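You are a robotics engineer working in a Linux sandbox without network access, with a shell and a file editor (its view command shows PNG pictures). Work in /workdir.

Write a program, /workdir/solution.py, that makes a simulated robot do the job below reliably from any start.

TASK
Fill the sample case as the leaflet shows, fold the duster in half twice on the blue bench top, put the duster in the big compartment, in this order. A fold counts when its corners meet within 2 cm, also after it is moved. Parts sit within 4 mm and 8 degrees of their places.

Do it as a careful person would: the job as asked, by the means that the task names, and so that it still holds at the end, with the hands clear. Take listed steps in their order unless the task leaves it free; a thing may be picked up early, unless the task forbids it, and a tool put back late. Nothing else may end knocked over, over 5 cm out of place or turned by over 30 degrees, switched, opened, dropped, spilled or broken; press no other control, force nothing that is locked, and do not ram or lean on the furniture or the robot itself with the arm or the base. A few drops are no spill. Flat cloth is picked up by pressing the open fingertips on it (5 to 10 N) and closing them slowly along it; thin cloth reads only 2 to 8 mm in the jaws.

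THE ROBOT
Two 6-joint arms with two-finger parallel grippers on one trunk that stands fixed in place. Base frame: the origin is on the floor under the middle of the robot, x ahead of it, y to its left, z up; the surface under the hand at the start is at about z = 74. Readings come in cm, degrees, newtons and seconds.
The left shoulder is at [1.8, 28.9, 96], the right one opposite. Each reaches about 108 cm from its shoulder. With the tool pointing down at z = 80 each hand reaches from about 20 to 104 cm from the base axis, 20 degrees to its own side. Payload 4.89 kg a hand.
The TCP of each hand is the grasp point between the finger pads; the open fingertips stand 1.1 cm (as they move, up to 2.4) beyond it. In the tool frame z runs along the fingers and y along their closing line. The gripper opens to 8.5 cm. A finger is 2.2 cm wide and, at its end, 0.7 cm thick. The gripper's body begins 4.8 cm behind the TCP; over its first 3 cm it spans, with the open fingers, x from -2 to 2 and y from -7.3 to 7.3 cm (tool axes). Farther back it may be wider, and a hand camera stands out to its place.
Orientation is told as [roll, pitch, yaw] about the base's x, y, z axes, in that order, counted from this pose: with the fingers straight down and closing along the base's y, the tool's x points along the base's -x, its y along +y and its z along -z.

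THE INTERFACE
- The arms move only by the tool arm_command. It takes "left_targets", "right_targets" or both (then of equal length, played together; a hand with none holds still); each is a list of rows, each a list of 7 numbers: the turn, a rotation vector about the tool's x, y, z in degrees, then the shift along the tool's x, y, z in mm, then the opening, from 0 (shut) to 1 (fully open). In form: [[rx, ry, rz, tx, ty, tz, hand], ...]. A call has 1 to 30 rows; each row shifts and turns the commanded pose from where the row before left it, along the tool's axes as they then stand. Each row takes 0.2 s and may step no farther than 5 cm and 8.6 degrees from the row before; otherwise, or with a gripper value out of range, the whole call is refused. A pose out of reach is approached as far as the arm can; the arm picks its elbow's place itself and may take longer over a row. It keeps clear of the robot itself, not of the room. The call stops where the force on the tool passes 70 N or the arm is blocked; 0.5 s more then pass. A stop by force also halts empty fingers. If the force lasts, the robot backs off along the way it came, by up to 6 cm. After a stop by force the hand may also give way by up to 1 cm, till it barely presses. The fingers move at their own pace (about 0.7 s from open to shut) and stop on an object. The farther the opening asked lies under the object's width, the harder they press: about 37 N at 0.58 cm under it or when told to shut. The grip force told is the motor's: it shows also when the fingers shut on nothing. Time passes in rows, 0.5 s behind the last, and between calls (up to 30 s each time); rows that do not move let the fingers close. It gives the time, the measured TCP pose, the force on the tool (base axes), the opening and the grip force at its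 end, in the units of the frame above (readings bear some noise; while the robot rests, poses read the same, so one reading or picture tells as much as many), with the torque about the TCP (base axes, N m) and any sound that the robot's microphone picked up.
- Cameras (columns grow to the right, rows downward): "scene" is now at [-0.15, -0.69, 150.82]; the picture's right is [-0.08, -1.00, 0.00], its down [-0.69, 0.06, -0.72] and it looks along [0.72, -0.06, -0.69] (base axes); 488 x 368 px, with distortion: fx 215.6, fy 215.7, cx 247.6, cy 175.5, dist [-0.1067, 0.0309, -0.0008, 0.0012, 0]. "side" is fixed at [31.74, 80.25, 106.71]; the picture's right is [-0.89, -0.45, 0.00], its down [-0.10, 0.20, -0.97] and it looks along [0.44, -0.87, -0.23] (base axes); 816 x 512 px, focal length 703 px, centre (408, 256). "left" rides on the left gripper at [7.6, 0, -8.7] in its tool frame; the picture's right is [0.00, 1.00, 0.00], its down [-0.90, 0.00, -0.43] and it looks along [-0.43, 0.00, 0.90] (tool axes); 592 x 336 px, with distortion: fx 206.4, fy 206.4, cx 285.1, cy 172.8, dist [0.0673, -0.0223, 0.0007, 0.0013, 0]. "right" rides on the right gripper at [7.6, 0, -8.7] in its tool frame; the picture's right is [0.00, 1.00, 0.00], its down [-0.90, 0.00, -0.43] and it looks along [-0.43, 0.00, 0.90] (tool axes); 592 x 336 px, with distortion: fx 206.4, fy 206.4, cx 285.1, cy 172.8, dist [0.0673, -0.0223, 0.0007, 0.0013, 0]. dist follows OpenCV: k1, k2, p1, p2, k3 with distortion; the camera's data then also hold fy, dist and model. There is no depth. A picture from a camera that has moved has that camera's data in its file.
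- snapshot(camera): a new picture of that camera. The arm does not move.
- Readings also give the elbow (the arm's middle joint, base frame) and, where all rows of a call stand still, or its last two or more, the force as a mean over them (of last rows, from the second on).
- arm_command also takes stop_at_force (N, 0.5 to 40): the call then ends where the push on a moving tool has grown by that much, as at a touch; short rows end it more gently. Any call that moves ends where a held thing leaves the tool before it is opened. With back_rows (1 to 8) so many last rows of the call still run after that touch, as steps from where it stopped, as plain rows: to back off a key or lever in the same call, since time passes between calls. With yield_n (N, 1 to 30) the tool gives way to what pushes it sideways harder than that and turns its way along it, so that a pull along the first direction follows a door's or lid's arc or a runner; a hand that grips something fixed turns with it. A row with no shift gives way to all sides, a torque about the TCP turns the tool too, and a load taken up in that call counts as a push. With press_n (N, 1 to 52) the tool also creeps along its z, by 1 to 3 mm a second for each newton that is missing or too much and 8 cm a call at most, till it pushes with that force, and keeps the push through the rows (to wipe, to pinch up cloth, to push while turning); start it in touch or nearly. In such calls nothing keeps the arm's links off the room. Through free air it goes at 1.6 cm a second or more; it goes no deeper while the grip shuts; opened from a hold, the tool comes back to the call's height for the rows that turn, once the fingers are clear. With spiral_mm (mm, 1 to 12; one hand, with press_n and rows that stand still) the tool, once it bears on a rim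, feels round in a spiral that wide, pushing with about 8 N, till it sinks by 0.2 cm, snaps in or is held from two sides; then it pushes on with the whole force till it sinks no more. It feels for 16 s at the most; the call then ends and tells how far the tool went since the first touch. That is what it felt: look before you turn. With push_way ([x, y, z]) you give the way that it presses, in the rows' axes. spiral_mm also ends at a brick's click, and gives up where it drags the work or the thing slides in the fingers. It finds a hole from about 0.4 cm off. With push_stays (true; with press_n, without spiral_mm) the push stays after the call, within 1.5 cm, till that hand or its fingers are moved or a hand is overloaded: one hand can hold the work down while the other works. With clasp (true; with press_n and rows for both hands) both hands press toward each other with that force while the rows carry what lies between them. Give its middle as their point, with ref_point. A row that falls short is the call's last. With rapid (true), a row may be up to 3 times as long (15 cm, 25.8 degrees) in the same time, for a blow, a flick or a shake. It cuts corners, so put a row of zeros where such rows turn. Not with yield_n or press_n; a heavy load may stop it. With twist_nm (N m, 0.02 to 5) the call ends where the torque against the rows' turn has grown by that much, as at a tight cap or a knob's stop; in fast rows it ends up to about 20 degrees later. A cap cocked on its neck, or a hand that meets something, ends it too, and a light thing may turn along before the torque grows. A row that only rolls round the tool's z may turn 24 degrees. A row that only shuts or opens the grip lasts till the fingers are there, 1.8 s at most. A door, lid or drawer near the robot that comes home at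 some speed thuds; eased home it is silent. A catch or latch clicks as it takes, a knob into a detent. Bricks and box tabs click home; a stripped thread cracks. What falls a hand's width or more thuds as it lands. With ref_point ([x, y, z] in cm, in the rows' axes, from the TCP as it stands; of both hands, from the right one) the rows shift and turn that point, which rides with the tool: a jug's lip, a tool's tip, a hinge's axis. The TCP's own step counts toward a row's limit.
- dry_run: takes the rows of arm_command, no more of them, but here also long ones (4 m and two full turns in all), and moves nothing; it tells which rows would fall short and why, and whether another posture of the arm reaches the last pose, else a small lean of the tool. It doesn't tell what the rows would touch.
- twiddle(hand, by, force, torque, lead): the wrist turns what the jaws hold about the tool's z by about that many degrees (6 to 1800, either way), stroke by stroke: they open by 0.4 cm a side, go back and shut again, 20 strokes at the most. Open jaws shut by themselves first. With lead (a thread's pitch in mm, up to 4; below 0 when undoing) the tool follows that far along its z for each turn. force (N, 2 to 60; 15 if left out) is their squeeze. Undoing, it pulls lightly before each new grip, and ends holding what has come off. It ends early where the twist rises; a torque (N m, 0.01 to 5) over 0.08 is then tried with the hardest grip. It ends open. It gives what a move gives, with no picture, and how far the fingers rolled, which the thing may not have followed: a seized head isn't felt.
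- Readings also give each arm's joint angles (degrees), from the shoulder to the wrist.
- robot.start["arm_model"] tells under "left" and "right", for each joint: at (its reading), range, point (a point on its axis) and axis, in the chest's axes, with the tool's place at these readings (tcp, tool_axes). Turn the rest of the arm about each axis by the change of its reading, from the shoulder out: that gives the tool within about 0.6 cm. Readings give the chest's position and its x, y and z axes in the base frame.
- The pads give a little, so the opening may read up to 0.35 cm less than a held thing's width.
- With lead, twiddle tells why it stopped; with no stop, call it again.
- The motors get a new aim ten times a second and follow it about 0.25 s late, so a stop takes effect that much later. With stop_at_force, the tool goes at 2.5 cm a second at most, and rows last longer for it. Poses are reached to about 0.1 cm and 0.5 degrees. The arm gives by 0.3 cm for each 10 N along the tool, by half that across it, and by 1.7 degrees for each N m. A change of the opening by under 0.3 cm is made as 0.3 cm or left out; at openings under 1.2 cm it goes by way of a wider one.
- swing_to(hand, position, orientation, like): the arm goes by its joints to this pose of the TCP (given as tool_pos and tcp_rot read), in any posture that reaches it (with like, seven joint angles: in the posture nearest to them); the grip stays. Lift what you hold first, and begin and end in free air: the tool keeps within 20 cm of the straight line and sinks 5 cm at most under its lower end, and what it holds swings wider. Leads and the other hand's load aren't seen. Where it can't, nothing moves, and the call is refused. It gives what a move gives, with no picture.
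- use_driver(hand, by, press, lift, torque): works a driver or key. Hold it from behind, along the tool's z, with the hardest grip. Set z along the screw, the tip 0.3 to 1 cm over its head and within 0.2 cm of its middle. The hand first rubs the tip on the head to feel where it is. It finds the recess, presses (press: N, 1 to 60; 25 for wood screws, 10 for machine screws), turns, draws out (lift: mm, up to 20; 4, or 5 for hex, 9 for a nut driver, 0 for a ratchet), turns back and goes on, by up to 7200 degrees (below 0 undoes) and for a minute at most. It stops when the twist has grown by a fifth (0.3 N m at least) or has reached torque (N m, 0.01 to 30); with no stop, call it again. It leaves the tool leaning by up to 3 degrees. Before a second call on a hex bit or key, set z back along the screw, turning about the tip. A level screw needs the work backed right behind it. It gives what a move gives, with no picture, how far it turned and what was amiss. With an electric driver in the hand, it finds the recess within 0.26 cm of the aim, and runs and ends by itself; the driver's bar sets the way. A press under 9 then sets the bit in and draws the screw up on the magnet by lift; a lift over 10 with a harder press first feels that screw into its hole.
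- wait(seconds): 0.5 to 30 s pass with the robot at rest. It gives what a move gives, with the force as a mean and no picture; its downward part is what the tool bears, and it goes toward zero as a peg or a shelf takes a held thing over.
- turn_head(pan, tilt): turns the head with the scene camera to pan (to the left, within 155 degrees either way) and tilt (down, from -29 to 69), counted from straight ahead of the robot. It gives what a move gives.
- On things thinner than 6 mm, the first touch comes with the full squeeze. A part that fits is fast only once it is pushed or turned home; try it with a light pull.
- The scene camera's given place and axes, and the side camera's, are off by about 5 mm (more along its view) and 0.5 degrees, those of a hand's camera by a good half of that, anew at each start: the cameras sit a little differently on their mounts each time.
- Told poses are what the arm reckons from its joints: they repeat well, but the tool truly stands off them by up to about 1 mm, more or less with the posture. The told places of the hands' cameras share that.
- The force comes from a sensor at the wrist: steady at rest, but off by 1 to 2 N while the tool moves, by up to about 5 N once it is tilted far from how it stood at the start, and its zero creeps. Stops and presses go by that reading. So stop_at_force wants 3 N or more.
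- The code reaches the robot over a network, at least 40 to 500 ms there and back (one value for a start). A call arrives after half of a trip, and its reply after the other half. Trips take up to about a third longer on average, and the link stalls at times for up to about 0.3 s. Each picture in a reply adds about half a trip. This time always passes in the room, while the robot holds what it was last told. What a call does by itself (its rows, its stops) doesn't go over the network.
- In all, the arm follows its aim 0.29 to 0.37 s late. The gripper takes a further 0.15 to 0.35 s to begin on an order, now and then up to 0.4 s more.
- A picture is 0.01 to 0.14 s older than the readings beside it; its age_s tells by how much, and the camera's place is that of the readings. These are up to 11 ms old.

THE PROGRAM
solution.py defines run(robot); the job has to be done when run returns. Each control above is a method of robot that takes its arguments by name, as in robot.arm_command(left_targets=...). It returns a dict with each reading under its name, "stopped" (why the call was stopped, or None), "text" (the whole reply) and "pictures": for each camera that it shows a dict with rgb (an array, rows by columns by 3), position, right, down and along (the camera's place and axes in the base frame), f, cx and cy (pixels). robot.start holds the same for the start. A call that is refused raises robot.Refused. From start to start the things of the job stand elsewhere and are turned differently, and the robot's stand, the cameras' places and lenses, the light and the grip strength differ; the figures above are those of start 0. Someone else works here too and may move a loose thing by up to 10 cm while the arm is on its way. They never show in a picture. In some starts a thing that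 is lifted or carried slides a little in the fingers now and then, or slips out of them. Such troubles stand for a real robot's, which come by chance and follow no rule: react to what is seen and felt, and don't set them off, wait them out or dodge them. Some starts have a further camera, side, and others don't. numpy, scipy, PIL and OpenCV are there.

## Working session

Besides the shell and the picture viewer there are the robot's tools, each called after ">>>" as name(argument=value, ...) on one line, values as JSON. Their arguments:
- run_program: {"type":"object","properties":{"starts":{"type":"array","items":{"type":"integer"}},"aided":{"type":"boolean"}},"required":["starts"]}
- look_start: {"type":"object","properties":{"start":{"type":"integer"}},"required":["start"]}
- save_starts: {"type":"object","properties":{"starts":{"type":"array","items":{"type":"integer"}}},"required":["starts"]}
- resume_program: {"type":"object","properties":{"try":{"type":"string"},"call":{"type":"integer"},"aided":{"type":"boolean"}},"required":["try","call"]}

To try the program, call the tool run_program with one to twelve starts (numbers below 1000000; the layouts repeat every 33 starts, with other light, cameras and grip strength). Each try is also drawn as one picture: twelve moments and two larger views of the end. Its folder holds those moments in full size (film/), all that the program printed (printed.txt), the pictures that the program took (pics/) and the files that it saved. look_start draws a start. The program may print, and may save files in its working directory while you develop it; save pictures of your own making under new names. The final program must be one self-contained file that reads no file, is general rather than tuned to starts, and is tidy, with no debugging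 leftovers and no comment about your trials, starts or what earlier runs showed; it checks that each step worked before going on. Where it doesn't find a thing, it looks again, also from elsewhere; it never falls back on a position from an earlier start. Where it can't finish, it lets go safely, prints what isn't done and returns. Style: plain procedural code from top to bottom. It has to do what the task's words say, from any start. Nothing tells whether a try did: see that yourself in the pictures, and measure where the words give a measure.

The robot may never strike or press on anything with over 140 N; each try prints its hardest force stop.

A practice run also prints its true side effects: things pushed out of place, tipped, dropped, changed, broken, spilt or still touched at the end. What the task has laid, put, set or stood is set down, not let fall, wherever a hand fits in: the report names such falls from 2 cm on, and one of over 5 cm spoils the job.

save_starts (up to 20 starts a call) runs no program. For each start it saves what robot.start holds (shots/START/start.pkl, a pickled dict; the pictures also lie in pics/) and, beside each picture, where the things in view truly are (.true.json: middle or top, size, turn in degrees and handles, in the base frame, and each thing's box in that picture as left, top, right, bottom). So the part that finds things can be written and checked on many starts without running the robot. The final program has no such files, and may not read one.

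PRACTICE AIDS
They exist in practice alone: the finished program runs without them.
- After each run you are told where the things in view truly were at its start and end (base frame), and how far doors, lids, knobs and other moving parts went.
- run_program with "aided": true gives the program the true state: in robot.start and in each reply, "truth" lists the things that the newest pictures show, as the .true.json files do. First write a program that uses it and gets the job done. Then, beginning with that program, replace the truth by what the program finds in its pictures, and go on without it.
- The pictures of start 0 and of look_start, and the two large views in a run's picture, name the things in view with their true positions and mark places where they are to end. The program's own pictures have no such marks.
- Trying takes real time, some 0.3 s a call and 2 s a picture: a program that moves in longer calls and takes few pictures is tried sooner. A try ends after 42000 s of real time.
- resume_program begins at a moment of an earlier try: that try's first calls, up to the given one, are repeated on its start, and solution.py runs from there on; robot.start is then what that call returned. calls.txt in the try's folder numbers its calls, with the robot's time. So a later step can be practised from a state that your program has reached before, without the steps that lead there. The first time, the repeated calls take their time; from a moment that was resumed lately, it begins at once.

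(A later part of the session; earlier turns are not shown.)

```bash
cd /workdir; cat dev/see.py dev/parts.py
```

```text
def placed(frame, points):
    """Points given in a frame (x, y, yaw), in the base frame."""
    points = np.asarray(points, float)
    return frame[:2] + points[..., :1] * heading(frame[2]) + points[..., 1:2] * heading(frame[2] + 90)


def within(frame, points):
    """Points of the base frame, in a frame (x, y, yaw)."""
    return (np.asarray(points, float) - frame[:2]) @ np.stack([heading(frame[2]), heading(frame[2] + 90)], 1)


def raised(points, z):
    points = np.asarray(points, float)
    return np.concatenate([points, np.full_like(points[..., :1], z)], -1)


def rectangle(half):
    return np.array([[1, 1], [-1, 1], [-1, -1], [1, -1]]) * half


def sample(image, pixels):
    pixels = np.asarray(pixels, np.float32)
    return cv2.remap(image, pixels[..., 0], pixels[..., 1], cv2.INTER_LINEAR, borderValue=0)


def corrected(picture, error):
    """The picture with its camera shifted along and turned about the camera's own axes."""
    frame = np.stack([picture[k] for k in ('right', 'down', 'along')], 1)
    turned = frame @ Rotation.from_rotvec(error[3:], degrees=True).as_matrix()
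    return {**picture, 'position': picture['position'] + frame @ error[:3],
            'right': turned[:, 0], 'down': turned[:, 1], 'along': turned[:, 2]}


def balanced(picture, gain):
    """The picture with its colours balanced on the bench top; where that is out of view, by the given gain."""
    colours = plan_view(picture, picture['rgb'], (62, picture['position'][1] - 30), (40, 60), 0.5, BENCH)
    colours = colours.reshape(-1, 3).astype(np.float32)
    blue = colours[(colours[:, 2] > 1.3 * colours[:, 0]) & (colours[:, 2] > 1.15 * colours[:, 1]) & (colours[:, 2] > 80)]
    if len(blue) > 600:
        gain = np.float32(COLOUR['bench'] / np.median(blue, 0))
    colours = picture['rgb'] * gain
    shares = colours / np.maximum(colours.sum(-1, keepdims=True), 1)
    off = {}
    for name, colour in COLOUR.items():
        tones = np.float32([colour, np.minimum(colour, 255 * gain)])
        off[name] = np.minimum(*(np.hypot(shares[..., 0] - tone[0], shares[..., 1] - tone[1])
                                 for tone in tones / tones.sum(1, keepdims=True)))
    return {**picture, 'gain': gain, 'colours': colours, 'light': colours.mean(-1), 'off': off}


def past_fingers(picture, opening):
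    """Marks the pixels of a hand camera's picture that the fingers leave free."""
    rows, columns = np.indices(picture['rgb'].shape[:2])
    below = rows - picture['cy'] - 18
    shown = (below < 0) | (abs(columns - picture['cx']) > 28 + 9 * opening + 1.7 * below)
    shown[:5], shown[-5:], shown[:, :5], shown[:, -5:] = 0, 0, 0, 0
    return np.uint8(shown)


def look(hand):
    picture = corrected(call('snapshot', camera=hand)['pictures'][hand], state['error'][hand])
    picture = balanced(picture, state['gain'][hand])
    state['gain'][hand] = picture['gain']
    return {**picture, 'shown': past_fingers(picture, gap(hand))}


def likeness(picture, name):
    """How much each pixel has the colour of this thing, from 0 to 1."""
    off = dict(picture['off'])
    own = off.pop(name if name in off else 'white')
    dim, bright = {'white': (140, 205), 'remote': (140, 205), 'battery pack': (65, 115), 'foam': (65, 115),
                   'shaded white': (60, 220), 'shaded label': (30, 90)}.get(name, (30, 50))
    return (np.clip(0.5 + (np.min(list(off.values()), 0) - own) / 0.04, 0, 1)
            * np.clip((picture['light'] - dim) / (bright - dim), 0, 1))


def find_edges(picture, like, ends, reach):
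    """Looks across short lines (their ends in pixels, the thing on their right) for the thing's edge.

    Returns the pixels of the edge, and for which of the lines it was found.
    """
    middle, along = ends.mean(1), ends[:, 1] - ends[:, 0]
    outward = along[:, ::-1] * [1, -1] / np.maximum(np.linalg.norm(along, axis=1, keepdims=True), 1e-9)
    steps = np.arange(-reach - 2.5, reach + 2.6, 0.5)
    lines = middle[:, None] + steps[:, None] * outward[:, None]
    colours, inside = sample(picture['colours'], lines), sample(like, lines)
    slope = np.linalg.norm(colours[:, 7:-3] - colours[:, 3:-7], axis=-1)
    drop = inside[:, 1:-9] - inside[:, 9:-1]
    peak = (slope * np.clip(drop, 0, 0.4))[:, 1:-1].argmax(1) + 1
    k = np.arange(len(ends))
    before, top, after = (slope[k, peak + d] for d in (-1, 0, 1))
    offset = steps[peak + 5] + 0.25 * np.clip((after - before) / np.maximum(2 * top - before - after, 1e-6), -2, 2)
    in_view = ((lines > 1) & (lines < np.array(like.shape[::-1]) - 2)).all((1, 2))
    return middle + offset[:, None] * outward, in_view & (drop[k, peak] > 0.2) & (top > 15)


def edge_misses(ends, pixels):
    along = ends[:, 1] - ends[:, 0]
    rel = pixels - ends.mean(1)
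    return (rel[:, 0] * along[:, 1] - rel[:, 1] * along[:, 0]) / np.maximum(np.linalg.norm(along, axis=1), 1e-9)


def robust_fit(misses, x, scale):
    """Least squares that heeds wide misses little. The last misses, one for each unknown, are kept in full."""
    for _ in range(6):
        now = misses(x)
        slopes = np.stack([(misses(x + step) - now) / 1e-3 for step in np.eye(len(x)) * 1e-3], 1)
        weights = 1 / np.sqrt(1 + (now / scale) ** 2)
        weights[-len(x):] = 1
        x = x - np.linalg.lstsq(slopes * weights[:, None], now * weights, rcond=None)[0]
    return x


def cut_up(a, b, count):
    points = np.linspace(a, b, count + 1)
    return np.stack([points[:-1], points[1:]], 1)


# ---------------------------------------------------------------- the case

def pocket(name):
    half = COMPARTMENT if name == 'duster' else (np.array(SIZE[name][:2]) + PLAY) / 2
    return PLACE[name] + rectangle(half)


def foam_edges(empty):
    """The foam's edges round the big compartment and the empty pockets, as short lines in the case's frame."""
    lines = []
    for name in ('duster', *empty):
        corners = pocket(name)
        for k in (3, 0) if name == 'duster' else range(4):
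            a, b = corners[k], corners[(k + 1) % 4]
            lines.append(cut_up(a + 0.25 * unit(b - a), b - 0.25 * unit(b - a), max(4, int(np.linalg.norm(b - a) * 1.2))))
    return np.concatenate(lines)


def fit_case(pictures, case, empty, doubt=0.15):
    """Fits the case, and within the given doubt the camera's error, to the foam's edges.

    Returns the case, the error and the share of the edges in view that lie where they should.
    """
    lines = foam_edges(empty)
    likes = [likeness(picture, 'foam') for picture in pictures]

    def drawn(x):
        return [project(corrected(picture, x[3:]), raised(placed(case + x[:3], lines), FOAM)) for picture in pictures]

    def misses(x):
        return np.concatenate([edge_misses(ends[good], pixels[good]) for ends, (pixels, good) in zip(drawn(x), found)]
                              + [x[:3] / (0.4, 0.4, 0.8), x[3:] / doubt])

    x = np.zeros(9)
    for reach in (7, 3, 2):
        shown = [sample(picture['shown'], ends).all(1) for picture, ends in zip(pictures, drawn(x))]
        found = [find_edges(*given, reach) for given in zip(pictures, likes, drawn(x))]
        found = [(pixels, good & visible) for (pixels, good), visible in zip(found, shown)]
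        x = robust_fit(misses, x, reach / 4)
    return case + x[:3], x[3:], (abs(misses(x)[:-9]) < 0.8).sum() / max(sum(map(np.sum, shown)), 25)


def spot_case(picture):
    """The case's rough place, from the pattern of its foam, and how well that pattern fits."""
    cell, origin, half = 0.4, np.array([45.0, picture['position'][1] - 55]), 54
    grey = plan_view(picture, likeness(picture, 'foam') - np.float32(picture['colours'].max(-1) < 90), origin, (80, 110), cell, FOAM)
    best = (-1.0, None)
    for yaw in range(0, 360, 3):
        pattern = np.zeros((2 * half + 1,) * 2, np.float32)
        for corners, value in [(rectangle(CASE), -1), (rectangle(CASE - 0.7), 1)] + [(pocket(name), -1) for name in PLACE]:
            polygon = placed(np.array([0, 0, yaw]), corners)[:, ::-1] / cell + half
            cv2.fillConvexPoly(pattern, np.int32(polygon * 16), value, shift=4)
        _, score, _, at = cv2.minMaxLoc(cv2.filter2D(grey, -1, pattern / abs(pattern).sum(), borderType=cv2.BORDER_CONSTANT))
        if score > best[0]:
            best = score, np.array([*(origin + cell * np.array(at[::-1])), yaw])
    return best[::-1]


# ---------------------------------------------------------------- the parts
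# A part's pose is the middle of its underside, the bearing of its length, and the rise of its front end in degrees.

def part_axes(part):
    return Rotation.from_euler('yz', [-part[4], part[3]], degrees=True).as_matrix()


def in_hand(part):
    return part[2] > HOVER - 0.8


def shape(name, part):
    """The corners of what stands out of a part, in its own axes.

    That is a stick's body, the battery's label, and the remote's top face (in the hand, its body).
    """
    width, length, height = SIZE[name]
    if name == 'battery pack':
        return raised(rectangle(LABEL), height)
    if name == 'remote':
        return np.concatenate([raised(rectangle((length / 2, width / 2)), z) for z in ((height, 0) if in_hand(part) else (height,))])
    hidden = FOAM - FLOOR if abs(part[2] - FLOOR) < 0.2 and np.linalg.norm(within(state['case'], part[:2]) - PLACE[name]) < 1 else 0
    section = [(0, height - DOME) + heading(angle) * (width / 2, DOME) for angle in range(0, 181, 30)]
    section += [(-width / 2, hidden), (width / 2, hidden)]
    return np.array([(end * length / 2, *corner) for end in (1, -1) for corner in section])


def nudged(part, x):
    return part + [*(part_axes(part) @ x[:3]), *x[3:]]


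def outline(picture, name, part):
    """The part's outline in a picture, as short lines in the part's own axes."""
    corners = shape(name, part)
    pixels = project(picture, part[:3] + corners @ part_axes(part).T)
    hull = cv2.convexHull(np.float32(pixels), returnPoints=False).ravel()
    return np.concatenate([cut_up(corners[a], corners[b], int(np.clip(np.linalg.norm(pixels[a] - pixels[b]) / 3, 1, 8)))
                           for a, b in zip(hull, np.roll(hull, -1))])


def fit_part(picture, name, part, doubt, first=5):
    """Fits a part's pose to its outline; doubt is along, across and up, then in bearing and rise.

    Returns the pose and the share of the outline that lies where it should.
    """
    shade = {'white': 'shaded white'}
    if in_hand(part):
        shade.update({'battery pack': 'shaded label', 'remote': 'shaded white'})
    like = likeness(picture, shade.get(name, name))

    def drawn(x):
        moved = nudged(part, x[:5])
        return project(picture, moved[:3] + lines @ part_axes(moved).T)

    def misses(x):
        return np.concatenate([edge_misses(drawn(x)[good], pixels[good]) - x[5], x / (*doubt, 0.3)])

    fits = []
    for along in (0.0, -0.6, 0.6):
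        x = np.array([along, 0, 0, 0, 0, 0])
        for reach in (first, 3, 2):
            lines = outline(picture, name, nudged(part, x[:5]))
            pixels, good = find_edges(picture, like, drawn(x), reach)
            x = robust_fit(misses, x, reach / 3)
        fits.append((nudged(part, x[:5]), (abs(misses(x)[:-6]) < 1.0).sum() / len(lines)))
    return max(fits, key=lambda fit: fit[1] - abs(fit[0][4] - part[4]) / 100)


def distance_from(picture, name, part):
    """For each pixel, how many pixels it lies outside the part's outline."""
    outside = np.ones(picture['light'].shape, np.uint8)
    pixels = project(picture, part[:3] + shape(name, part) @ part_axes(part).T)
    cv2.fillConvexPoly(outside, cv2.convexHull(np.int32(pixels * 16)), 0, shift=4)
    return cv2.distanceTransform(outside, cv2.DIST_L2, 3)


def filled(picture, name, part):
    """The share of the part's outline that has the part's colour."""
    return cv2.mean(np.uint8(likeness(picture, name) > 0.5), np.uint8(distance_from(picture, name, part) == 0))[0]


def level_at(xy, name):
    """The height of what a part at this place lies on."""
    uv = within(state['case'], xy)
    if (abs(uv) > CASE).any():
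        return BENCH
    sunk = (abs(uv - PLACE['duster']) < COMPARTMENT).all() or np.linalg.norm(uv - PLACE[name]) < 0.5
    return FLOOR if sunk else FOAM


def spot_part(picture, name):
    """The part's pose if this picture shows it on the bench or on the case, else None."""
    mask = cv2.morphologyEx(np.uint8(likeness(picture, name) > 0.5), cv2.MORPH_CLOSE, np.ones((3, 3)))
    bench = likeness(picture, 'bench')
    width, length = 2 * LABEL[::-1] if name == 'battery pack' else SIZE[name][:2]
    height = SIZE[name][2] * (1.0 if name == 'battery pack' else 0.6)
    best = (0.0, None)
    for contour in cv2.findContours(mask, cv2.RETR_LIST, cv2.CHAIN_APPROX_NONE)[0]:
        if not 16 < len(contour) < 500:
            continue
        level = level_at(unproject(picture, contour, BENCH + height).mean(0), name)
        middle, sides, angle = cv2.minAreaRect(np.float32(unproject(picture, contour, level + height)))
        if not (0.45 * width < min(sides) < width + 1.6 and 0.7 * length < max(sides) < length + 2.0):
            continue
        frame = np.array([*middle, angle + 90 * (sides[1] > sides[0])])
        ring = placed(frame, [heading(a) * (np.array(SIZE[name][1::-1]) / 2 + 2.0) for a in range(0, 360, 15)])
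        on_bench = sample(bench, project(picture, raised(ring, BENCH))[None])[0] > 0.5
        on_case = (abs(within(state['case'], ring)) < CASE + 0.5).all(1)
        lettering = (abs(within(state['case'], middle) - PLACE['duster']) < (5.0, 1.0)).all() and name not in STICKS[:-1]
        if (on_bench | on_case).mean() < 0.5 or lettering or not 50 < middle[0] < 120:
            continue
        part, share = fit_part(picture, name, np.array([*middle, level, frame[2], 0.0]), (1, 1, 0.05, 10, 0.5))
        if DEBUG: print(name, part, share, filled(picture, name, part))
        if share > max(best[0], 0.4) and filled(picture, name, part) > 0.4:
            best = share, part
    return best[1]


def seat(name):
    """The part's pose in its pocket."""
    return np.array([*placed(state['case'], PLACE[name]), FLOOR, state['case'][2] + 90, 0.0])


def overflow(picture, name):
    """The cm2 of the part's colour that show outside of where the part would be seen if it sat in its pocket."""
    pixel = (seat(name)[:3] - picture['position']) @ picture['along'] / picture['f']
    away = distance_from(picture, name, seat(name)) * pixel
    rim = (away > 0.12 + pixel) & (away < 1.0)
    for other in STICKS:
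        if other != name:
            rim &= distance_from(picture, other, seat(other)) > 3
    return (likeness(picture, name)[rim] > 0.6).sum() * pixel ** 2


def lies_flat(picture, name):
    """Whether a picture from the side shows the part fully down in its pocket."""
    goal = seat(name)
    if name in STICKS:
        log('   check', filled(picture, name, goal), overflow(picture, name))
        return filled(picture, name, goal) > 0.45 and overflow(picture, name) < 0.12
    part, share = fit_part(picture, name, goal, (1, 1, 0.01, 5, 0.1))
< truncated lines 320-384 >
...ate['case'][0], 78), np.clip(state['case'][1] * SIDE[hand], -10, 60) * SIDE[hand], BENCH])
    pictures = []
    for yaw, distance in ((-75, 30), (0, 42), (75, 30)):
        q = viewing(hand, target, yaw + bearing(target - shoulder(hand)) / 2, distance)
        if q is not None:
            travel(hand, q, opening=JAWS)
            pictures.append(look(hand))
    if pictures:
        case, error, share = fit_case(pictures, state['case'], empty_pockets(), 0.3)
        log('calibrate', hand, len(pictures), case, error, share)
        if share > 0.7 and abs(error).max() < 1.5:
            state['case'], state['error'][hand] = case, state['error'][hand] + error


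# ---------------------------------------------------------------- filling the case
# A hold is the place of a held part in the tool's axes and the tool's pitch against the part.

def hold_of(q, part):
    return axes(q).T @ (part[:3] - q[:3]), heading(q[3]) @ q[4:] - part[4]


def holding(hold, part):
    """The tool's pose that gives a held part this pose."""
    q = pose(part, part[2], part[3], heading(part[3]) * (hold[1] + part[4]))
    q[:3] -= axes(q) @ hold[0]
    return q


def held_part(hand, hold):
    q = where(hand)
    return np.array([*(q[:3] + axes(q) @ hold[0]), q[3], heading(q[3]) @ q[4:] - hold[1]])


def workable(hand, q):
    """Whether the hand can come down to this pose without its camera coming near the leaflet."""
    camera = q[:3] + axes(q) @ CAMERA
    return camera[0] < max(q[0] + 4.5, 101) and all(reachable(hand, p, 80.2) for p in (q, shifted(q, dz=3), drawn_back(q, 9)))


def grasp_yaws(hand, part, pitch, twist=0, roll=0):
    """The yaws with which the hand can take the part, the one that leaves the wrist most room first."""
    poses = [tips_at(part, part[2], part[3] + twist + flip, 3.0, pitch, roll) for flip in (0, 180)]
    return [q[3] for q in sorted(poses, key=lambda q: abs(posture(hand, q)[3])) if workable(hand, q)]


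def hover_shift(pitch):
    """How far beyond its pocket a part has to hover for the camera to see the pocket's near end."""
    return 1.6 if pitch < 15 else 0.0


def insertion(hand, name, pitch):
    """The yaw and the dip with which the hand can put the part in its pocket, or None."""
    for dip in (DIP, -DIP):
        for yaw in grasp_yaws(hand, seat(name), pitch):
            hover = tips_at(seat(name)[:2] + heading(yaw) * hover_shift(pitch), HOVER + 0.5, yaw, 1.2, pitch)
            entry = tips_at(seat(name), FOAM + 1.0, yaw, 1.2, pitch + dip)
            if pitch + dip < 37 and reachable(hand, hover, 80.2) and reachable(hand, entry, 80.2):
                return yaw, dip
    return None


def take(hand, name, part, yaw, pitch, roll=0, rise=0.15):
    """Looks at the part from close by, feels for the surface beside it and grips it. Returns the hold, or None."""
    width, length, _ = SIZE[name]
    twist = np.radians(abs(wrap(yaw - part[3], 180)))
    across_jaws = length if twist > 1 else width
    opening = min(JAWS, length + 1.2 if twist > 1 else width / np.cos(twist) + 2.2 * np.tan(twist) + 1.6)
    park(OTHER[hand])
    travel(hand, drawn_back(tips_at(part, part[2], yaw, opening, pitch, roll), 9), opening=opening)
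    seen = spot_part(look(hand), name)
    log('   seen', seen, 'for', part)
    state['parts'].pop(name, None)
    if seen is None:
        return None
    turn = wrap(seen[3] - part[3], 180)
    if np.linalg.norm(seen[:2] - part[:2]) > 2.0 or abs(turn) > 12:
        state['parts'][name] = seen
        return None
    q = tips_at(seen, seen[2], yaw + turn, opening, pitch, roll)
    go(hand, drawn_back(q, 3.5))
    go(hand, drawn_back(q, 0.5), stop_at_force=4)
    if where(hand)[2] < q[2] + 0.7:
        go(hand, shifted(q, dz=-1.1), step=0.25, stop_at_force=3.5)
    above = where(hand)[2] - q[2]
    log('   touch', above)
    if above > (0.45 if seen[2] == BENCH else 1.0):
        state['hindered'].add(name)
        go(hand, drawn_back(where(hand), 5))
        return None
    q = shifted(q, dz=above + rise + finger_length(across_jaws) - finger_length(opening))
    go(hand, q)
    jaws([hand], 0.0)
    log('   gap', gap(hand))
    if not across_jaws - 0.35 < gap(hand) < across_jaws + (0.6 if twist < 0.1 else 1.5):
        let_go(hand, opening)
        return None
    return hold_of(where(hand), np.array([*seen[:2], seen[2] + above, q[3], 0.0]))


def let_go(hand, opening):
    jaws([hand], min(opening, JAWS))
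    go(hand, shifted(where(hand), dz=3))


def carry(hand, hold, part):
    """Lifts the held part just over the case's rim and brings it to this pose. Returns whether it is still held."""
    width = gap(hand)
    now = held_part(hand, hold)
    height = CARRY if np.linalg.norm(part[:2] - now[:2]) > 3 else HOVER
    if not go(hand, shifted(where(hand), dz=max(height - now[2], 0))):
        go(hand, shifted(holding(hold, part), dz=height - part[2]), holding(hold, part), step=4.0)
    return gap(hand) > width - 0.5


def set_down(hand, hold, name, part):
    """Lays the held part on the bench in this pose, by touch."""
    if carry(hand, hold, part + [0, 0, HOVER - BENCH, 0, 0]):
        q = holding(hold, part)
        if not go(hand, shifted(q, dz=1.2), stop_at_force=4):
            go(hand, shifted(q, dz=-1.0), step=0.25, stop_at_force=3.5)
        state['parts'][name] = part
    let_go(hand, gap(hand) + 1.6)


def free_spot(near, suits, half=(5.5, 3.6)):
    """A pose for a part on a bare piece of the bench that suits the given test, or None."""
    picture = survey(hand_for(state['case'][1] - 8), state['case'][1] - 8)
    bare = np.uint8((likeness(picture, 'bench') > 0.5) & (picture['light'] > 105)) * picture['shown']
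    cloth = np.uint8(likeness(picture, 'yellow') > 0.5)
    cloth = cv2.dilate(cv2.erode(cloth, np.ones((9, 9))), np.ones((35, 35)))
    footprint = np.stack(np.meshgrid(*(np.linspace(-h, h, int(h * 3)) for h in half)), -1)
    spots = [np.array([x, state['case'][1] + dy, BENCH, yaw, 0.0])
             for x in range(66, 92, 2) for dy in range(-56, 42, 2) for yaw in range(0, 180, 30)]
    for spot in sorted(spots, key=lambda spot: np.linalg.norm(spot[:2] - near[0]) + np.linalg.norm(spot[:2] - near[1]) + spot[0]):
        points = placed(spot[[0, 1, 3]], footprint)
        if points[..., 0].min() > 61.5 and sample(bare, project(picture, raised(points, BENCH))).all():
            ways = np.linspace(near, [spot[:2]] * 2, 30)
            if not sample(cloth, project(picture, raised(ways, BENCH + 2))).any() and suits(spot):
                return spot
    return None


def rough_grasp(name, part):
    """Any way to take the part: the hand, its yaw, pitch and roll. None if there is none."""
    twists = (90, 0) if name in state['hindered'] else (0, 15, -15, 30, -30)
    options = [(twist, pitch, roll) for twist in twists for pitch in range(-35, 36, 5) for roll in (0, 8, -8, 16, -16, 24, -24)]
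    for twist, pitch, roll in sorted(options, key=lambda o: twists.index(o[0]) / 2 + abs(o[1]) / 25 + abs(o[2]) / 5):
        for hand in (hand_for(part[1]), OTHER[hand_for(part[1])]):
            for yaw in grasp_yaws(hand, part, pitch, twist, roll):
                return hand, yaw, pitch, roll
    return None


def relay(name, part, suits, half=(5.5, 3.6)):
    """Brings the part to a bare spot that suits the given test. Returns whether it got there."""
    grasp = rough_grasp(name, part)
    state['hindered'].discard(name)
    if grasp is None:
        return False
    hand, yaw, pitch, roll = grasp
    twist = 90 * round(wrap(yaw - part[3], 180) / 90)
    spot = free_spot([part[:2], seat(name)[:2]], lambda spot: grasp_yaws(hand, spot, pitch, twist) and suits(spot), half)
    log('   relay', grasp, spot)
    hold = None if spot is None else take(hand, name, part, yaw, pitch, roll)
    if hold is None:
        return False
    if roll:
        hold = np.array([0, 0, finger_length(gap(hand)) + 0.5]), pitch
    set_down(hand, hold, name, np.array([*spot[:3], grasp_yaws(hand, spot, pitch, twist)[0], 0.0]))
    if name in state['parts']:
        state['parts'][name] = spot
    return name in state['parts']


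def set_upright(name):
    """Rolls a stick that lies on its side back onto its base, holding it by its ends."""
    def rollers(spot):
        return [(hand, yaw) for hand in HANDS[::-1] for yaw in grasp_yaws(hand, spot, 30, 90) if yaw in grasp_yaws(hand, spot, -40, 90)]

    part = find_part(name)
    if part is None or not relay(name, part, rollers, (7.0, 4.5)):
        return
    hand, yaw = rollers(state['parts'][name])[0]
    for first, last in ((-40, 30), (30, -40)):
        hold = take(hand, name, state['parts'][name], yaw, first)
        if hold is None:
            return
        middle = held_part(hand, hold) + [0, 0, 0.6, 0, 0]
        hold = hold_of(where(hand), middle)
        rolled = middle + [0, 0, 0, 0, last - first]
        go(hand, holding(hold, middle + [0, 0, 1.2, 0, 0]), holding(hold, rolled + [0, 0, 1.2, 0, 0]))
        go(hand, holding(hold, rolled), step=0.25, stop_at_force=3.5)
        let_go(hand, JAWS)
        part = np.array([*middle[:2], BENCH, yaw + 90, 0.0])
        yaws = grasp_yaws(hand, part, 0)
        if not yaws or take(hand, name, part, yaws[0], 0) is None:
            return
        state['parts'][name] = np.array([*where(hand)[:2], BENCH, where(hand)[3], 0.0])
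        upright = gap(hand) < ON_ITS_SIDE
        let_go(hand, 3.0)
        if upright:
            return


def dipped(goal, name, dip, inset, z, aside):
    """The part's pose with one end low at the height z, that end lying inset from its place in the pocket."""
    end = -np.sign(dip) * SIZE[name][1] / 2
    low = np.array([*placed(goal[[0, 1, 3]], (end - np.sign(end) * inset, aside)), z, goal[3], dip])
    return nudged(low, np.array([-end, 0, 0, 0, 0]))


def insert(hand, hold, name, yaw, dip):
    """Dips one end of the held part into its pocket, draws it against the pocket's end and levels it.

    Returns 'in', 'lost', or 'held' if the part has to be laid down and taken anew.
    """
    for aside in (0.0, 0.09, -0.09, 0.0):
        goal = seat(name)
        goal[3] = yaw + wrap(goal[3] - yaw, 180)
        if not carry(hand, hold, nudged(goal, np.array([hover_shift(hold[1]), 0, HOVER - FLOOR, 0, 0]))):
            return 'lost'
        picture = look(hand)
        picture['shown'] *= distance_from(picture, name, held_part(hand, hold)) > 12
        picture = refit_case(picture, [name] * 2)
        if picture is None:
            return 'held'
        part, share = fit_part(picture, name, held_part(hand, hold), (0.5, 0.3, 0.15, 0.3, 2), 9)
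        log('   in hand', part_axes(part).T @ (part[:3] - held_part(hand, hold)[:3]), (part - held_part(hand, hold))[3:], share, filled(picture, name, part))
        if share < 0.45 or abs(part[4]) > 10:
            return 'held'
        hold = hold_of(where(hand), part)
        goal = seat(name)
        goal[3] = yaw + wrap(goal[3] - yaw, 180)

        def aim(tilt, inset, z):
            return holding(hold, dipped(goal, name, tilt, inset, z, aside))

        go(hand, aim(dip, 0.4, FOAM + 1.4), aim(dip, 0.4, FOAM + 0.3))
        log('   entry', within(goal[[0, 1, 3]], where(hand)[:2]) - within(goal[[0, 1, 3]], aim(dip, 0.4, FOAM + 0.3)[:2]))
        stopped = go(hand, aim(dip, 0.4, FOAM - 0.45), step=0.25, stop_at_force=3.5)
        log('   dipped', within(goal[[0, 1, 3]], where(hand)[:2]) - within(goal[[0, 1, 3]], aim(dip, 0.4, FOAM + 0.3)[:2]), state['now'][hand + '_wrist_force'])
        if not stopped:
            go(hand, aim(dip, -0.03, FOAM - 0.45), aim(dip / 2, -0.06, FOAM - 0.4))
            log('   half', state['now'][hand + '_wrist_force'])
            if not go(hand, aim(dip / 4, -0.06, FOAM - 0.4), aim(dip / 100, -0.06, FOAM - 0.3), step=0.2, stop_at_force=6):
                go(hand, aim(dip / 100, -0.03, FLOOR - 0.2), step=0.2, stop_at_force=3.5)
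            log('   depth', FOAM - held_part(hand, hold)[2], held_part(hand, hold)[4], state['now'][hand + '_wrist_force'])
            if held_part(hand, hold)[2] < FOAM - 0.25:
                let_go(hand, SIZE[name][0] + 1.0)
                return 'in'
    return 'held'


def sits_well(hand, name, yaw):
    """Looks at the part's pocket from the side, where a part that is not fully down stands out."""
    views = [viewing(hand, seat(name)[:3], turn, 19, aside) for turn in (yaw, yaw + 180) for aside in (13, -13)]
    for q in sorted((q for q in views if q is not None), key=lambda q: abs(wrap(q[3] - yaw)) + q[0])[:2]:
        travel(hand, q)
        picture = look(hand)
        state['seated'].add(name)
        picture = refit_case(picture)
        state['seated'].discard(name)
        if picture is not None and lies_flat(picture, name):
            return True
    return False


def route(name, part):
    """The hand and its pitch that take the part from this pose straight to its pocket, or None."""
    for pitch in (0, 5, 10, -5, 15, -10, 20, -15, 25, -20, -25, 30):
        for hand in HANDS[::-1]:
            if grasp_yaws(hand, part, pitch) and insertion(hand, name, pitch):
                return hand, pitch
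    return None


def put_in(name):
    """One go at bringing a part to its pocket. Returns whether it sits there."""
    part = find_part(name)
    log(name, part, '#%d' % state.get('n', 0), state['now']['time_s'])
    if part is None:
        return False
    way = route(name, part) if part[2] < BENCH + 0.3 and name not in state['hindered'] else None
    if way is None:
        relay(name, part, lambda spot: route(name, spot))
        return False
    hand, pitch = way
    log('   way', way, insertion(hand, name, pitch))
    rise = 0.55 - 0.004 * abs(pitch) if name in STICKS else 0.7
    hold = take(hand, name, part, grasp_yaws(hand, part, pitch)[0], pitch, rise=rise)
    if hold is None:
        return False
    origin = held_part(hand, hold)
    if name in STICKS and gap(hand) > ON_ITS_SIDE:
        let_go(hand, 3.0)
        state['parts'][name] = origin
        set_upright(name)
        return False
    yaw, dip = insertion(hand, name, pitch)
    outcome = insert(hand, hold, name, yaw, dip)
    log('   outcome', outcome)
    if outcome == 'held':
        set_down(hand, hold, name, origin)
        find_case()
    return outcome == 'in' and sits_well(hand, name, yaw)


def fill_case():
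    """Puts the parts in, in the leaflet's order. Returns those that it could not."""
    for _ in range(3):
        for name in empty_pockets():
            if any(put_in(name) for _ in range(8)):
                state['seated'].add(name)
        picture = refit_case(survey(hand_for(state['case'][1]), state['case'][1], z=104))
        if picture is not None:
            log('final', [round(filled(picture, name, seat(name)), 2) for name in PARTS])
            state['seated'] = {name for name in state['seated'] if filled(picture, name, seat(name)) > 0.3}
        if not empty_pockets():
            break
    return empty_pockets()
```

```bash
cd /workdir; cat dev/clsee.py dev/dbg.py dev/off.py dev/m1.py; cat vw.py mont.py; nproc; free -g
```

```text
# ---------------------------------------------------------------- seeing the duster
# A corner is a dict: its tip, the directions of its two edges, how far each runs straight, and its angle.

def bench_front(picture):
    """The x of the bench top's front edge."""
    bright = likeness(picture, 'bench') * (picture['light'] > 110)
    bare = plan_view(picture, bright, (45, picture['position'][1] - 35), (30, 70), 0.25, BENCH) > 0.5
    return 45 + 0.25 * np.argmax(bare.mean(1) > 0.35)


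def cloth_outline(picture, z=BENCH + 0.2):
    """The duster's outline as it would lie on the level z, as points STRIDE apart with the cloth on their left, or None."""
    cell, origin = 0.12, np.array([45.0, picture['position'][1] - 50])
    colours = picture['colours']
    yellow = plan_view(picture, colours[..., :2].min(-1) - colours[..., 2], origin, (70, 100), cell, z)
    contours = cv2.findContours(np.uint8(cv2.GaussianBlur(yellow, (0, 0), 1) > 30), cv2.RETR_EXTERNAL, cv2.CHAIN_APPROX_NONE)[0]
    outlines = [origin + cell * contour[:, 0, ::-1] for contour in contours if cv2.contourArea(contour) * cell ** 2 > 50]
    outlines = [points for points in outlines if state['front'] - 3 < points[:, 0].mean() < 108]
    if not outlines:
        return None
    points = max(outlines, key=lambda points: cv2.contourArea(np.float32(points)))
    points = points[::int(np.sign(cv2.contourArea(np.float32(points), True)))]
    points = np.mean([np.roll(points, k, 0) for k in (-1, 0, 1)], 0)
    run = np.cumsum(np.linalg.norm(points - np.roll(points, 1, 0), axis=1))
    return np.stack([np.interp(np.arange(run[0], run[-1], STRIDE), run, points[:, k]) for k in (0, 1)], 1)


def straight_run(points):
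    """The line that these points begin with: a point on it, its direction, and how long they keep to it."""
    count = 8
    while count < len(points) and abs((points[3:count] - points[3]) @ across(unit(points[count] - points[3]))).max() < 0.45:
        count += 1
    first = points[3:min(count, 28)]
    return first.mean(0), unit(first[len(first) // 2:].mean(0) - first[:len(first) // 2].mean(0)), count * STRIDE


def cloth_corners(outline):
    ahead, behind = (np.roll(outline, k, 0) - outline for k in (-10, 10))
    angles = np.degrees(np.arctan2(ahead[:, 0] * behind[:, 1] - ahead[:, 1] * behind[:, 0], (ahead * behind).sum(1))) % 360
    corners = []
    for k in np.flatnonzero((angles < 135) & (angles <= np.min([np.roll(angles, k) for k in range(-6, 7)], 0))):
        around = np.roll(outline, -k, 0)
        (a, u, m), (b, v, n) = straight_run(around[:200]), straight_run(around[:-200:-1])
        tip = a + u * ((b - a) @ across(v)) / (u @ across(v) + 1e-9)
        tip = outline[k] + unit(tip - outline[k]) * min(np.linalg.norm(tip - outline[k]), 0.5)
        corners.append({'index': k, 'tip': tip, 'edges': (u, v), 'runs': (m, n), 'angle': (bearing(v) - bearing(u)) % 360,
                        'inward': bearing(u + v)})
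    return corners


def squareness(corner):
    """How much a corner of the outline looks like one of the duster's own corners lying flat, up to 1."""
    return min(min(corner['runs']) / 6, 1) - max(abs(corner['angle'] - 90) - 8, 0) / 45


def clean_edges(outline):
    """The pairs of corners between which one of the duster's edges lies free."""
    corners = [corner for corner in cloth_corners(outline) if squareness(corner) > 0.4]
    pairs = []
    for a, b in zip(corners, corners[1:] + corners[:1]):
        between = np.roll(outline, -a['index'], 0)[:(b['index'] - a['index']) % len(outline) + 1] - a['tip']
        chord = b['tip'] - a['tip']
        if abs(np.linalg.norm(chord) - DUSTER) < 2.5 and abs(between @ across(unit(chord))).max() < 2.5:
            pairs.append((a, b))
    return pairs


def boxed(outline):
    """The outline's bounding rectangle: its frame, with x along its length, its sides, and the share that is cloth."""
    middle, sides, angle = cv2.minAreaRect(np.float32(outline))
    frame = np.array([*middle, angle + 90 * (sides[1] > sides[0])])
    return frame, np.sort(sides)[::-1], cv2.contourArea(np.float32(outline)) / np.prod(sides)

import pickle, time, os
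T0 = time.time()
def log(*a):
    with open('log.txt', 'a') as f:
        print(*[np.round(x, 2).tolist() if isinstance(x, (np.ndarray, float)) else x for x in a], file=f)
def truth(name):
    return [t for t in state['now'].get('truth') or [] if t['name'] == name]
def duster():
    t = truth('duster'); return t[0] if t else None
def tcorners():
    return np.array(duster()['own_corners'])
def rep(tag, *hands):
    st = state['now']; d = duster()
    log(tag, '#%d' % state.get('n', 0), 't', st['time_s'], 'real', int(time.time() - T0), *[x for h in hands for x in (h[0], np.round(where(h), 1), 'F', st[h + '_wrist_force'], 'gap', gap(h))], (st['stopped'] or '')[:20], d and (d['own_corners'], d['lies_open'], d.get('top_z')))
_call = call
LIMIT = [900, 4000]
class OutOfTime(Exception): pass
def call(name, **kw):
    if state['now']['time_s'] > LIMIT[0] or time.time() - T0 > LIMIT[1]: raise OutOfTime()
    r = _call(name, **kw)
    state['n'] = state.get('n', 0) + 1
    if name == 'snapshot':
        pickle.dump({'pic': r['pictures'][kw['camera']], 'now': {k: v for k, v in state['now'].items() if k not in ('pictures', 'text', 'arm_model')}, 'error': dict(state['error']), 'case': state['case']}, open('s%03d_%s.pkl' % (state['n'], kw['camera']), 'wb'))
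    if r.get('stopped') and 'as much as was asked' not in r['stopped']: log('   stopped:', r['stopped'][:100].replace('the force on the tool changed by as much as was asked','touch').split(';')[0])
    return r
DEBUG = 0
def init(robot):
    state.update(robot=robot, now=dict(robot.start), case=None, parts={}, seated=set(), hindered=set(),
                 error={h: np.zeros(6) for h in HANDS}, gain={h: np.ones(3, np.float32) for h in HANDS})
    state['opening'] = {h: (robot.start[h + '_finger_gap'] if robot.start[h + '_grip_force'] < 5 else 0) for h in HANDS}
import pickle,glob,os,sys,time
sys.path.insert(0,'/workdir')
from mont import mont
exec(open('/workdir/dev/const.py').read()); exec(open('/workdir/dev/core.py').read()); exec(open('/workdir/dev/see.py').read()); exec(open('/workdir/dev/parts.py').read())
exec(open('/workdir/dev/clsee.py').read())
def log(*a): pass
np.set_printoptions(precision=2,suppress=True,linewidth=200)
DEBUG=0
def shots(run,n=999):
    out=[]; G={}
    for f in sorted(glob.glob(f'/workdir/runs/{run}/s[0-9]*.pkl'),key=lambda f:int(os.path.basename(f)[1:].split('_')[0])):
        d=pickle.load(open(f,'rb')); d['cam']=f[:-4].split('_')[-1]; d['file']=os.path.basename(f); out.append(d)
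        if len(out)<=n: d['pic']=balanced(d['pic'],G.get(d['cam'],np.ones(3,np.float32))); G[d['cam']]=d['pic']['gain']; d['pic']['shown']=past_fingers(d['pic'],d['now'].get(d['cam']+'_finger_gap',0))
    return out
def tr(d,name): return [t for t in d['now'].get('truth') or [] if t['name']==name]
def tcase(d):
    t=[t for t in tr(d,'sample case') if t['centre'][0]>60]; return np.array(t[0]['centre'][:2]+[t[0]['yaw']],float) if t else None
def bgr(p): return cv2.cvtColor(p['rgb'],cv2.COLOR_RGB2BGR)

def tparts(d):
    out={}
    st=tr(d,'neon sample')
    if len(st)==8: out.update(zip(STICKS,st))
    for n in PARTS[8:]:
        if tr(d,n): out[n]=tr(d,n)[0]
    return out
def shot(run,n):
    f=glob.glob(f'/workdir/runs/{run}/s{n:03d}_*.pkl')[0]; d=pickle.load(open(f,'rb')); d['cam']=f[:-4].split('_')[-1]
    p=d['pic']
    if d['cam'] in d.get('error',{}): p=corrected(p,d['error'][d['cam']])
    d['pic']=balanced(p,np.ones(3,np.float32)); d['pic']['shown']=past_fingers(d['pic'],d['now'].get(d['cam']+'_finger_gap',0)); return d
def nums(run): return sorted(int(os.path.basename(f)[1:].split('_')[0]) for f in glob.glob(f'/workdir/runs/{run}/s[0-9]*.pkl'))

def draw_cloth(d,size=48,cell=0.16,label='',centre=None,z=74.2):
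    t=(tr(d,'duster') or [None])[0]; state.setdefault('front',56); ol=cloth_outline(d['pic'])
    c=centre if centre is not None else (ol.max(0)+ol.min(0))/2 if ol is not None else np.array(t['centre'][:2])
    o=c-size/2; im=plan_view(d['pic'],bgr(d['pic']),o,(size+.001,size+.001),cell,z); P=lambda p:tuple(int(v) for v in ((np.array(p[:2])-o)[::-1]/cell))
    if ol is not None:
        for k in cloth_corners(ol):
            col=(0,120,0) if squareness(k)>0.4 else (90,90,90)
            for e,r in zip(k['edges'],k['runs']): cv2.line(im,P(k['tip']),P(k['tip']+e*min(r,4)),col,1)
            cv2.putText(im,'%d/%.1f'%(k['angle'],squareness(k)),P(k['tip']-heading(k['inward'])*2+(0,-2)),0,0.33,(255,255,255),1)
        for a,b in clean_edges(ol): cv2.line(im,P(a['tip']),P(b['tip']),(255,0,255),1)
    if t:
        for k,p in enumerate(t['own_corners']):
            cv2.circle(im,P(p),3,(0,0,255),1); cv2.putText(im,f'{k}',P(np.array(p[:2])+0.8),0,0.35,(0,0,255),1)
    cv2.putText(im,f"{label} {t and t['lies_open']}",(3,12),0,0.4,(255,255,255),1)
    return im

def run(robot):
    init(robot)
    find_case()
    for hand in HANDS:
        calibrate(hand)
    log('left over', fill_case(), state['now']['time_s'], int(time.time() - T0))
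# usage: vw.py out cols width idxlist run1 run2 ...   (idx among the pictures taken after the start; 'all' or python slices)
import sys,cv2,glob,os,numpy as np
from mont import mont
out,cols,w,idx=sys.argv[1],int(sys.argv[2]),int(sys.argv[3]),sys.argv[4]
if os.path.exists(out): os.remove(out)
ims=[]
for r in sys.argv[5:]:
    fs=[f for f in sorted(glob.glob(f'{r}/pics/*.png')) if not os.path.basename(f).startswith('000')]
    sel=[]
    for t in idx.split(','):
        if t=='all': sel+=fs
        elif ':' in t: sel+=fs[slice(*[int(x) if x else None for x in t.split(':')])]
        elif -len(fs)<=int(t)<len(fs): sel.append(fs[int(t)])
        else: sel.append(None)
    for f in sel:
        if f is None: ims.append(np.zeros((10,w,3),np.uint8)); continue
        i=cv2.imread(f); i=cv2.resize(i,(w,int(i.shape[0]*w/i.shape[1])),interpolation=cv2.INTER_AREA if w<i.shape[1] else cv2.INTER_CUBIC)
        cv2.putText(i,os.path.basename(r)+' '+os.path.basename(f)[:-4],(3,12),0,0.4,(0,0,255),1); ims.append(i)
cv2.imwrite(out,mont(ims,cols)); print(len(ims))
import sys,cv2,numpy as np
def mont(ims,cols,w=None):
    h=max(i.shape[0] for i in ims);W=max(i.shape[1] for i in ims)
    rows=(len(ims)+cols-1)//cols
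    M=np.zeros((rows*h,cols*W,3),np.uint8)
    for k,i in enumerate(ims):
        if i.ndim==2:i=cv2.cvtColor(i,cv2.COLOR_GRAY2BGR)
        M[k//cols*h:k//cols*h+i.shape[0],k%cols*W:k%cols*W+i.shape[1]]=i
    return M
if __name__=='__main__':
    out=sys.argv[1];cols=int(sys.argv[2]);sc=float(sys.argv[3])
    ims=[]
    for f in sys.argv[4:]:
        i=cv2.imread(f);i=cv2.resize(i,None,fx=sc,fy=sc,interpolation=cv2.INTER_CUBIC if sc>1 else cv2.INTER_AREA)
        cv2.putText(i,f[-28:],(3,12),0,0.4,(0,255,255),1);ims.append(i)
    cv2.imwrite(out,mont(ims,cols))
2
               total        used        free      shared  buff/cache   available
Mem:               3           0           3           0           0           3
Swap:              0           0           0
```

```bash
cd /workdir; tail -12 dev/see.py; sed -n 1,62p dev/parts.py; cat dev/cl0.py | head -150
```

```text
    return (likeness(picture, name)[rim] > 0.6).sum() * pixel ** 2


def lies_flat(picture, name):
    """Whether a picture from the side shows the part fully down in its pocket."""
    goal = seat(name)
    if name in STICKS:
        log('   check', filled(picture, name, goal), overflow(picture, name))
        return filled(picture, name, goal) > 0.45 and overflow(picture, name) < 0.12
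    part, share = fit_part(picture, name, goal, (1, 1, 0.01, 5, 0.1))
    log('   check', share, within(goal[[0, 1, 3]], part[:2]), part[3] - goal[3])
    return share > 0.7 and (abs(within(goal[[0, 1, 3]], part[:2])) < (0.45, 0.3)).all() and abs(part[3] - goal[3]) < 3


# ---------------------------------------------------------------- surveying

def empty_pockets():
    return [name for name in PARTS if name not in state['seated']]


def refit_case(picture, stress=()):
    """Brings the case's place up to date. Returns the picture as it fits the case, or None if the case is not there."""
    case, error, share = fit_case([picture], state['case'], empty_pockets() + list(stress))
    log('   case', case, share, error)
    if share < 0.5 or np.linalg.norm(case[:2] - state['case'][:2]) > 1.5:
        return None
    state['case'] = case
    return corrected(picture, error)


def survey(hand, y, x=69.0, z=112.0):
    """Looks down on the bench from high up, and notes where the case and the loose parts are."""
    park(OTHER[hand])
    travel(hand, leaning(hand, (x, y), z, 0.0, 8.0), opening=JAWS)
    picture = look(hand)
    if state['case'] is None or refit_case(picture) is None:
        case, score = spot_case(picture)
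        case, _, share = fit_case([picture], case, empty_pockets())
        log('   spot case', case, score, share)
        if score > 0.45 and share > 0.6:
            state['case'] = case
    if state['case'] is not None:
        for name in empty_pockets():
            part = spot_part(picture, name)
            if part is not None:
                state['parts'][name] = part
    return picture


def hand_for(y):
    return 'left' if y > 8 else 'right'


def find_case():
    state['case'], last = None, state['case']
    for y in ([] if last is None else [last[1]]) + [-10, 20, -40, 45, 5]:
        survey(hand_for(y), y)
        if state['case'] is not None:
            return True
    state['case'] = last
    return False


def find_part(name):
    for x, dy, z in ((69, -30, 112), (69, 0, 112), (82, -25, 102), (66, -25, 100), (80, 5, 100), (69, -55, 108), (69, 30, 108)):
        if name not in state['parts']:
            y = state['case'][1] + dy
            survey(hand_for(y), y, x, z)
    return state['parts'].get(name)


def calibrate(hand):
    """Finds how the hand's camera sits on its mount, from three views of the case."""
    park(OTHER[hand])

BENCH = 74.0
L = 28.0

def cloth_mask(rgb):
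    f = rgb.astype(np.float32)
    return ((np.minimum(f[..., 0], f[..., 1]) - f[..., 2]) > 0.3 * f[..., 0] + 8).astype(np.uint8) * 255

def pinch_pose(hand, xy, inward, z=BENCH):
    """Closing line across the inward direction if the arm's reach allows."""
    outward = unit(np.asarray(xy[:2]) - shoulder(hand)[:2])
    best = None
    for turn in sorted(range(-90, 91, 5), key=abs):
        for flip in (0, 180):
            yaw = bearing(inward) + turn + flip
            way = heading(yaw) * np.sign(heading(yaw) @ outward)
            for lean in range(0, 41, 5):
                s, c = np.sin(np.radians(lean)), np.cos(np.radians(lean))
                back = 2.3 * s - 1.1 * c * min(1, lean / 10)
                q = pose(xy - way * back, z + 2.4 * c + 1.0 * s, yaw, way * lean)
                cam = -axes(q)[2, 0] * 7.6 - 0
                if reachable(hand, q) and reachable(hand, shifted(q, dz=5)):
                    cost = abs(turn) / 45 + lean / 25 + (3 if axes(q)[2, 0] < -0.3 else 0) + abs(posture(hand, q)[3]) / 400
                    if best is None or cost < best[0]:
                        best = cost, q
                    break
    return None if best is None else best[1]

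def pinch(hand, q, opening=3.5, force=7, n=5):
    p = where(hand)
    go(hand, *([at_height(p, 84)] if p[2] < 83 else []), shifted(q, dz=6), shifted(q, dz=0.3), opening=opening)
    way = axes(q).T @ [0, 0, -1.0]
    jaws([hand], opening, *np.linspace(opening, 0, n), 0, press_n=force, push_way=[float(v) for v in way])
    rep('pinch', hand)
    return gap(hand) > 0.1

def overview(hand, xy, z=104, yaw=0):
    p = where(hand)
    go(hand, *([at_height(p, 84)] if p[2] < 83 else []), leaning(hand, xy, z, yaw), opening=JAWS)
    pic = snapshot(hand); rep('view', hand)
    return pic

def park(hand):
    p = where(hand)
    go(hand, *([at_height(p, 86)] if p[2] < 85 else []), pose((55, 35 * SIDE[hand] + state['yc'] * 0.7), 100, 0))
```

```bash
cd /workdir; cat dev/e5.py; cat dev/lay.py; ls runs/007_start12 runs/007_start12/pics | head -60; cat runs/007_start12/log.txt | cut -c1-300
```

```text
def corner_dir(pic, p, rad=3.0):
    m = plan_view(pic, cloth_mask(pic['rgb']), (p[0]-rad, p[1]-rad), (2*rad+.05, 2*rad+.05), 0.1, 74.3) > 127
    n=m.shape[0]; yy,xx=np.mgrid[:n,:n]-rad*10; disc=yy**2+xx**2<=100*rad*rad
    return unit([(m*disc*yy).sum(),(m*disc*xx).sum()]), (m*disc).sum()/disc.sum()

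def rel(tag):
    q=where('left'); log(tag, 'gap', gap('left'), 'rel', np.round(tcorners()-q[:3],1), 'tip in tool', np.round(axes(q).T@(tcorners()[K]-q[:3]),1), 'real', int(time.time()-T0))

def run(robot):
    global K
    init(robot)
    s=int(os.getcwd().split('start')[-1])
    opening,inside={3:(4,1.5),4:(3,1.0),5:(4,1.0),12:(3.5,2.5),20:(4,1.5),18:(3,1.0),7:(4,1.0),21:(3,1.5)}[s]
    cen = np.array(duster()['centre'])[:2]
    pic=overview('left',cen,92)
    c=tcorners()[:,:2]
    K=min(range(4),key=lambda k:corner_dir(pic,c[k])[1])
    u,fill=corner_dir(pic,c[K]); log('corner',K,fill,opening,inside)
    yaw=wrap(bearing(u)-90,180)
    q=pose(c[K]+u*inside,76.4,yaw)
    pinch('left',q,opening); rel('pinched'); snapshot('left')
    look=pose((50,8),94,45,heading(45)*85)
    move({'left':[shifted(q,dz=15),pose((68,30),120,0)],'right':[where('right'),look]})
    call('wait',seconds=0.5); rel('hang'); snapshot('right')
    for lean,yaw in (((60,0),0),((60,0),90)):
        go('left',pose((68,30),120,yaw,lean)); call('wait',seconds=0.5); rel('lean %s %s'%(lean,yaw)); snapshot('right')
import pickle,json,os
import numpy as np
def layout(s):
    T={}
    for c in ['scene','left','right','side']:
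        p=f'/workdir/shots/{s}/pics/000_{c}.true.json'
        if os.path.exists(p):
            for t in json.load(open(p))['things']:
                T[(t['name'],tuple(t.get('centre',t.get('top'))))]=t
    out={}
    for t in T.values(): out.setdefault(t['name'],[]).append(t)
    return out
runs/007_start12:
calls.txt
film
film.png
log.txt
pics
printed.txt
s002_left.pkl
s005_left.pkl
s008_right.pkl
s011_right.pkl
s014_right.pkl
solution.py

runs/007_start12/pics:
000_left.json
000_left.png
000_right.json
000_right.png
000_scene.json
000_scene.png
000_side.json
000_side.png
002_left.json
002_left.png
006_left.json
006_left.png
010_right.json
010_right.png
014_right.json
014_right.png
018_right.json
018_right.png
view #2 t 2.3 real 12 l [86.8, 34.9, 92.0, 0.0, -0.1, -0.1] F [0.2, -0.3, 0.2] gap 8.53  ([[79.2, 43.0, 74.3], [85.4, 37.3, 74.1], [95.7, 32.3, 74.1], [89.3, 44.6, 74.1]], 0.28, 78.8)
corner 0 0.22 3.5 2.5
pinch #4 t 9.5 real 124 l [81.3, 41.6, 76.9, 56.9, 0.4, -0.1] F [0.4, 0.1, 6.7] gap 0.25  ([[80.2, 42.7, 74.3], [84.4, 37.7, 74.1], [95.6, 32.3, 74.1], [89.7, 44.9, 74.2]], 0.3, 78.9)
pinched gap 0.25 rel [[-1.1, 1.1, -2.6], [3.1, -3.9, -2.8], [14.3, -9.3, -2.8], [8.4, 3.3, -2.7]] tip in tool [-0.3, 1.6, 2.6] real 124
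hang gap 0.25 rel [[0.0, 1.6, -2.8], [-2.7, 4.5, -17.2], [-5.3, -0.5, -32.2], [-0.3, -5.1, -26.3]] tip in tool [-0.0, 1.6, 2.8] real 282
lean (60, 0) 0 gap 0.25 rel [[2.4, 1.6, -1.4], [5.4, 2.1, -18.3], [-2.9, -2.3, -33.8], [2.3, -1.2, -26.8]] tip in tool [-0.0, 1.6, 2.8] real 395
lean (60, 0) 90 gap 0.25 rel [[1.6, -0.3, -2.6], [0.5, -0.7, -16.8], [-0.8, -7.3, -30.5], [4.4, -6.6, -24.6]] tip in tool [0.3, 1.5, 2.7] real 497
```

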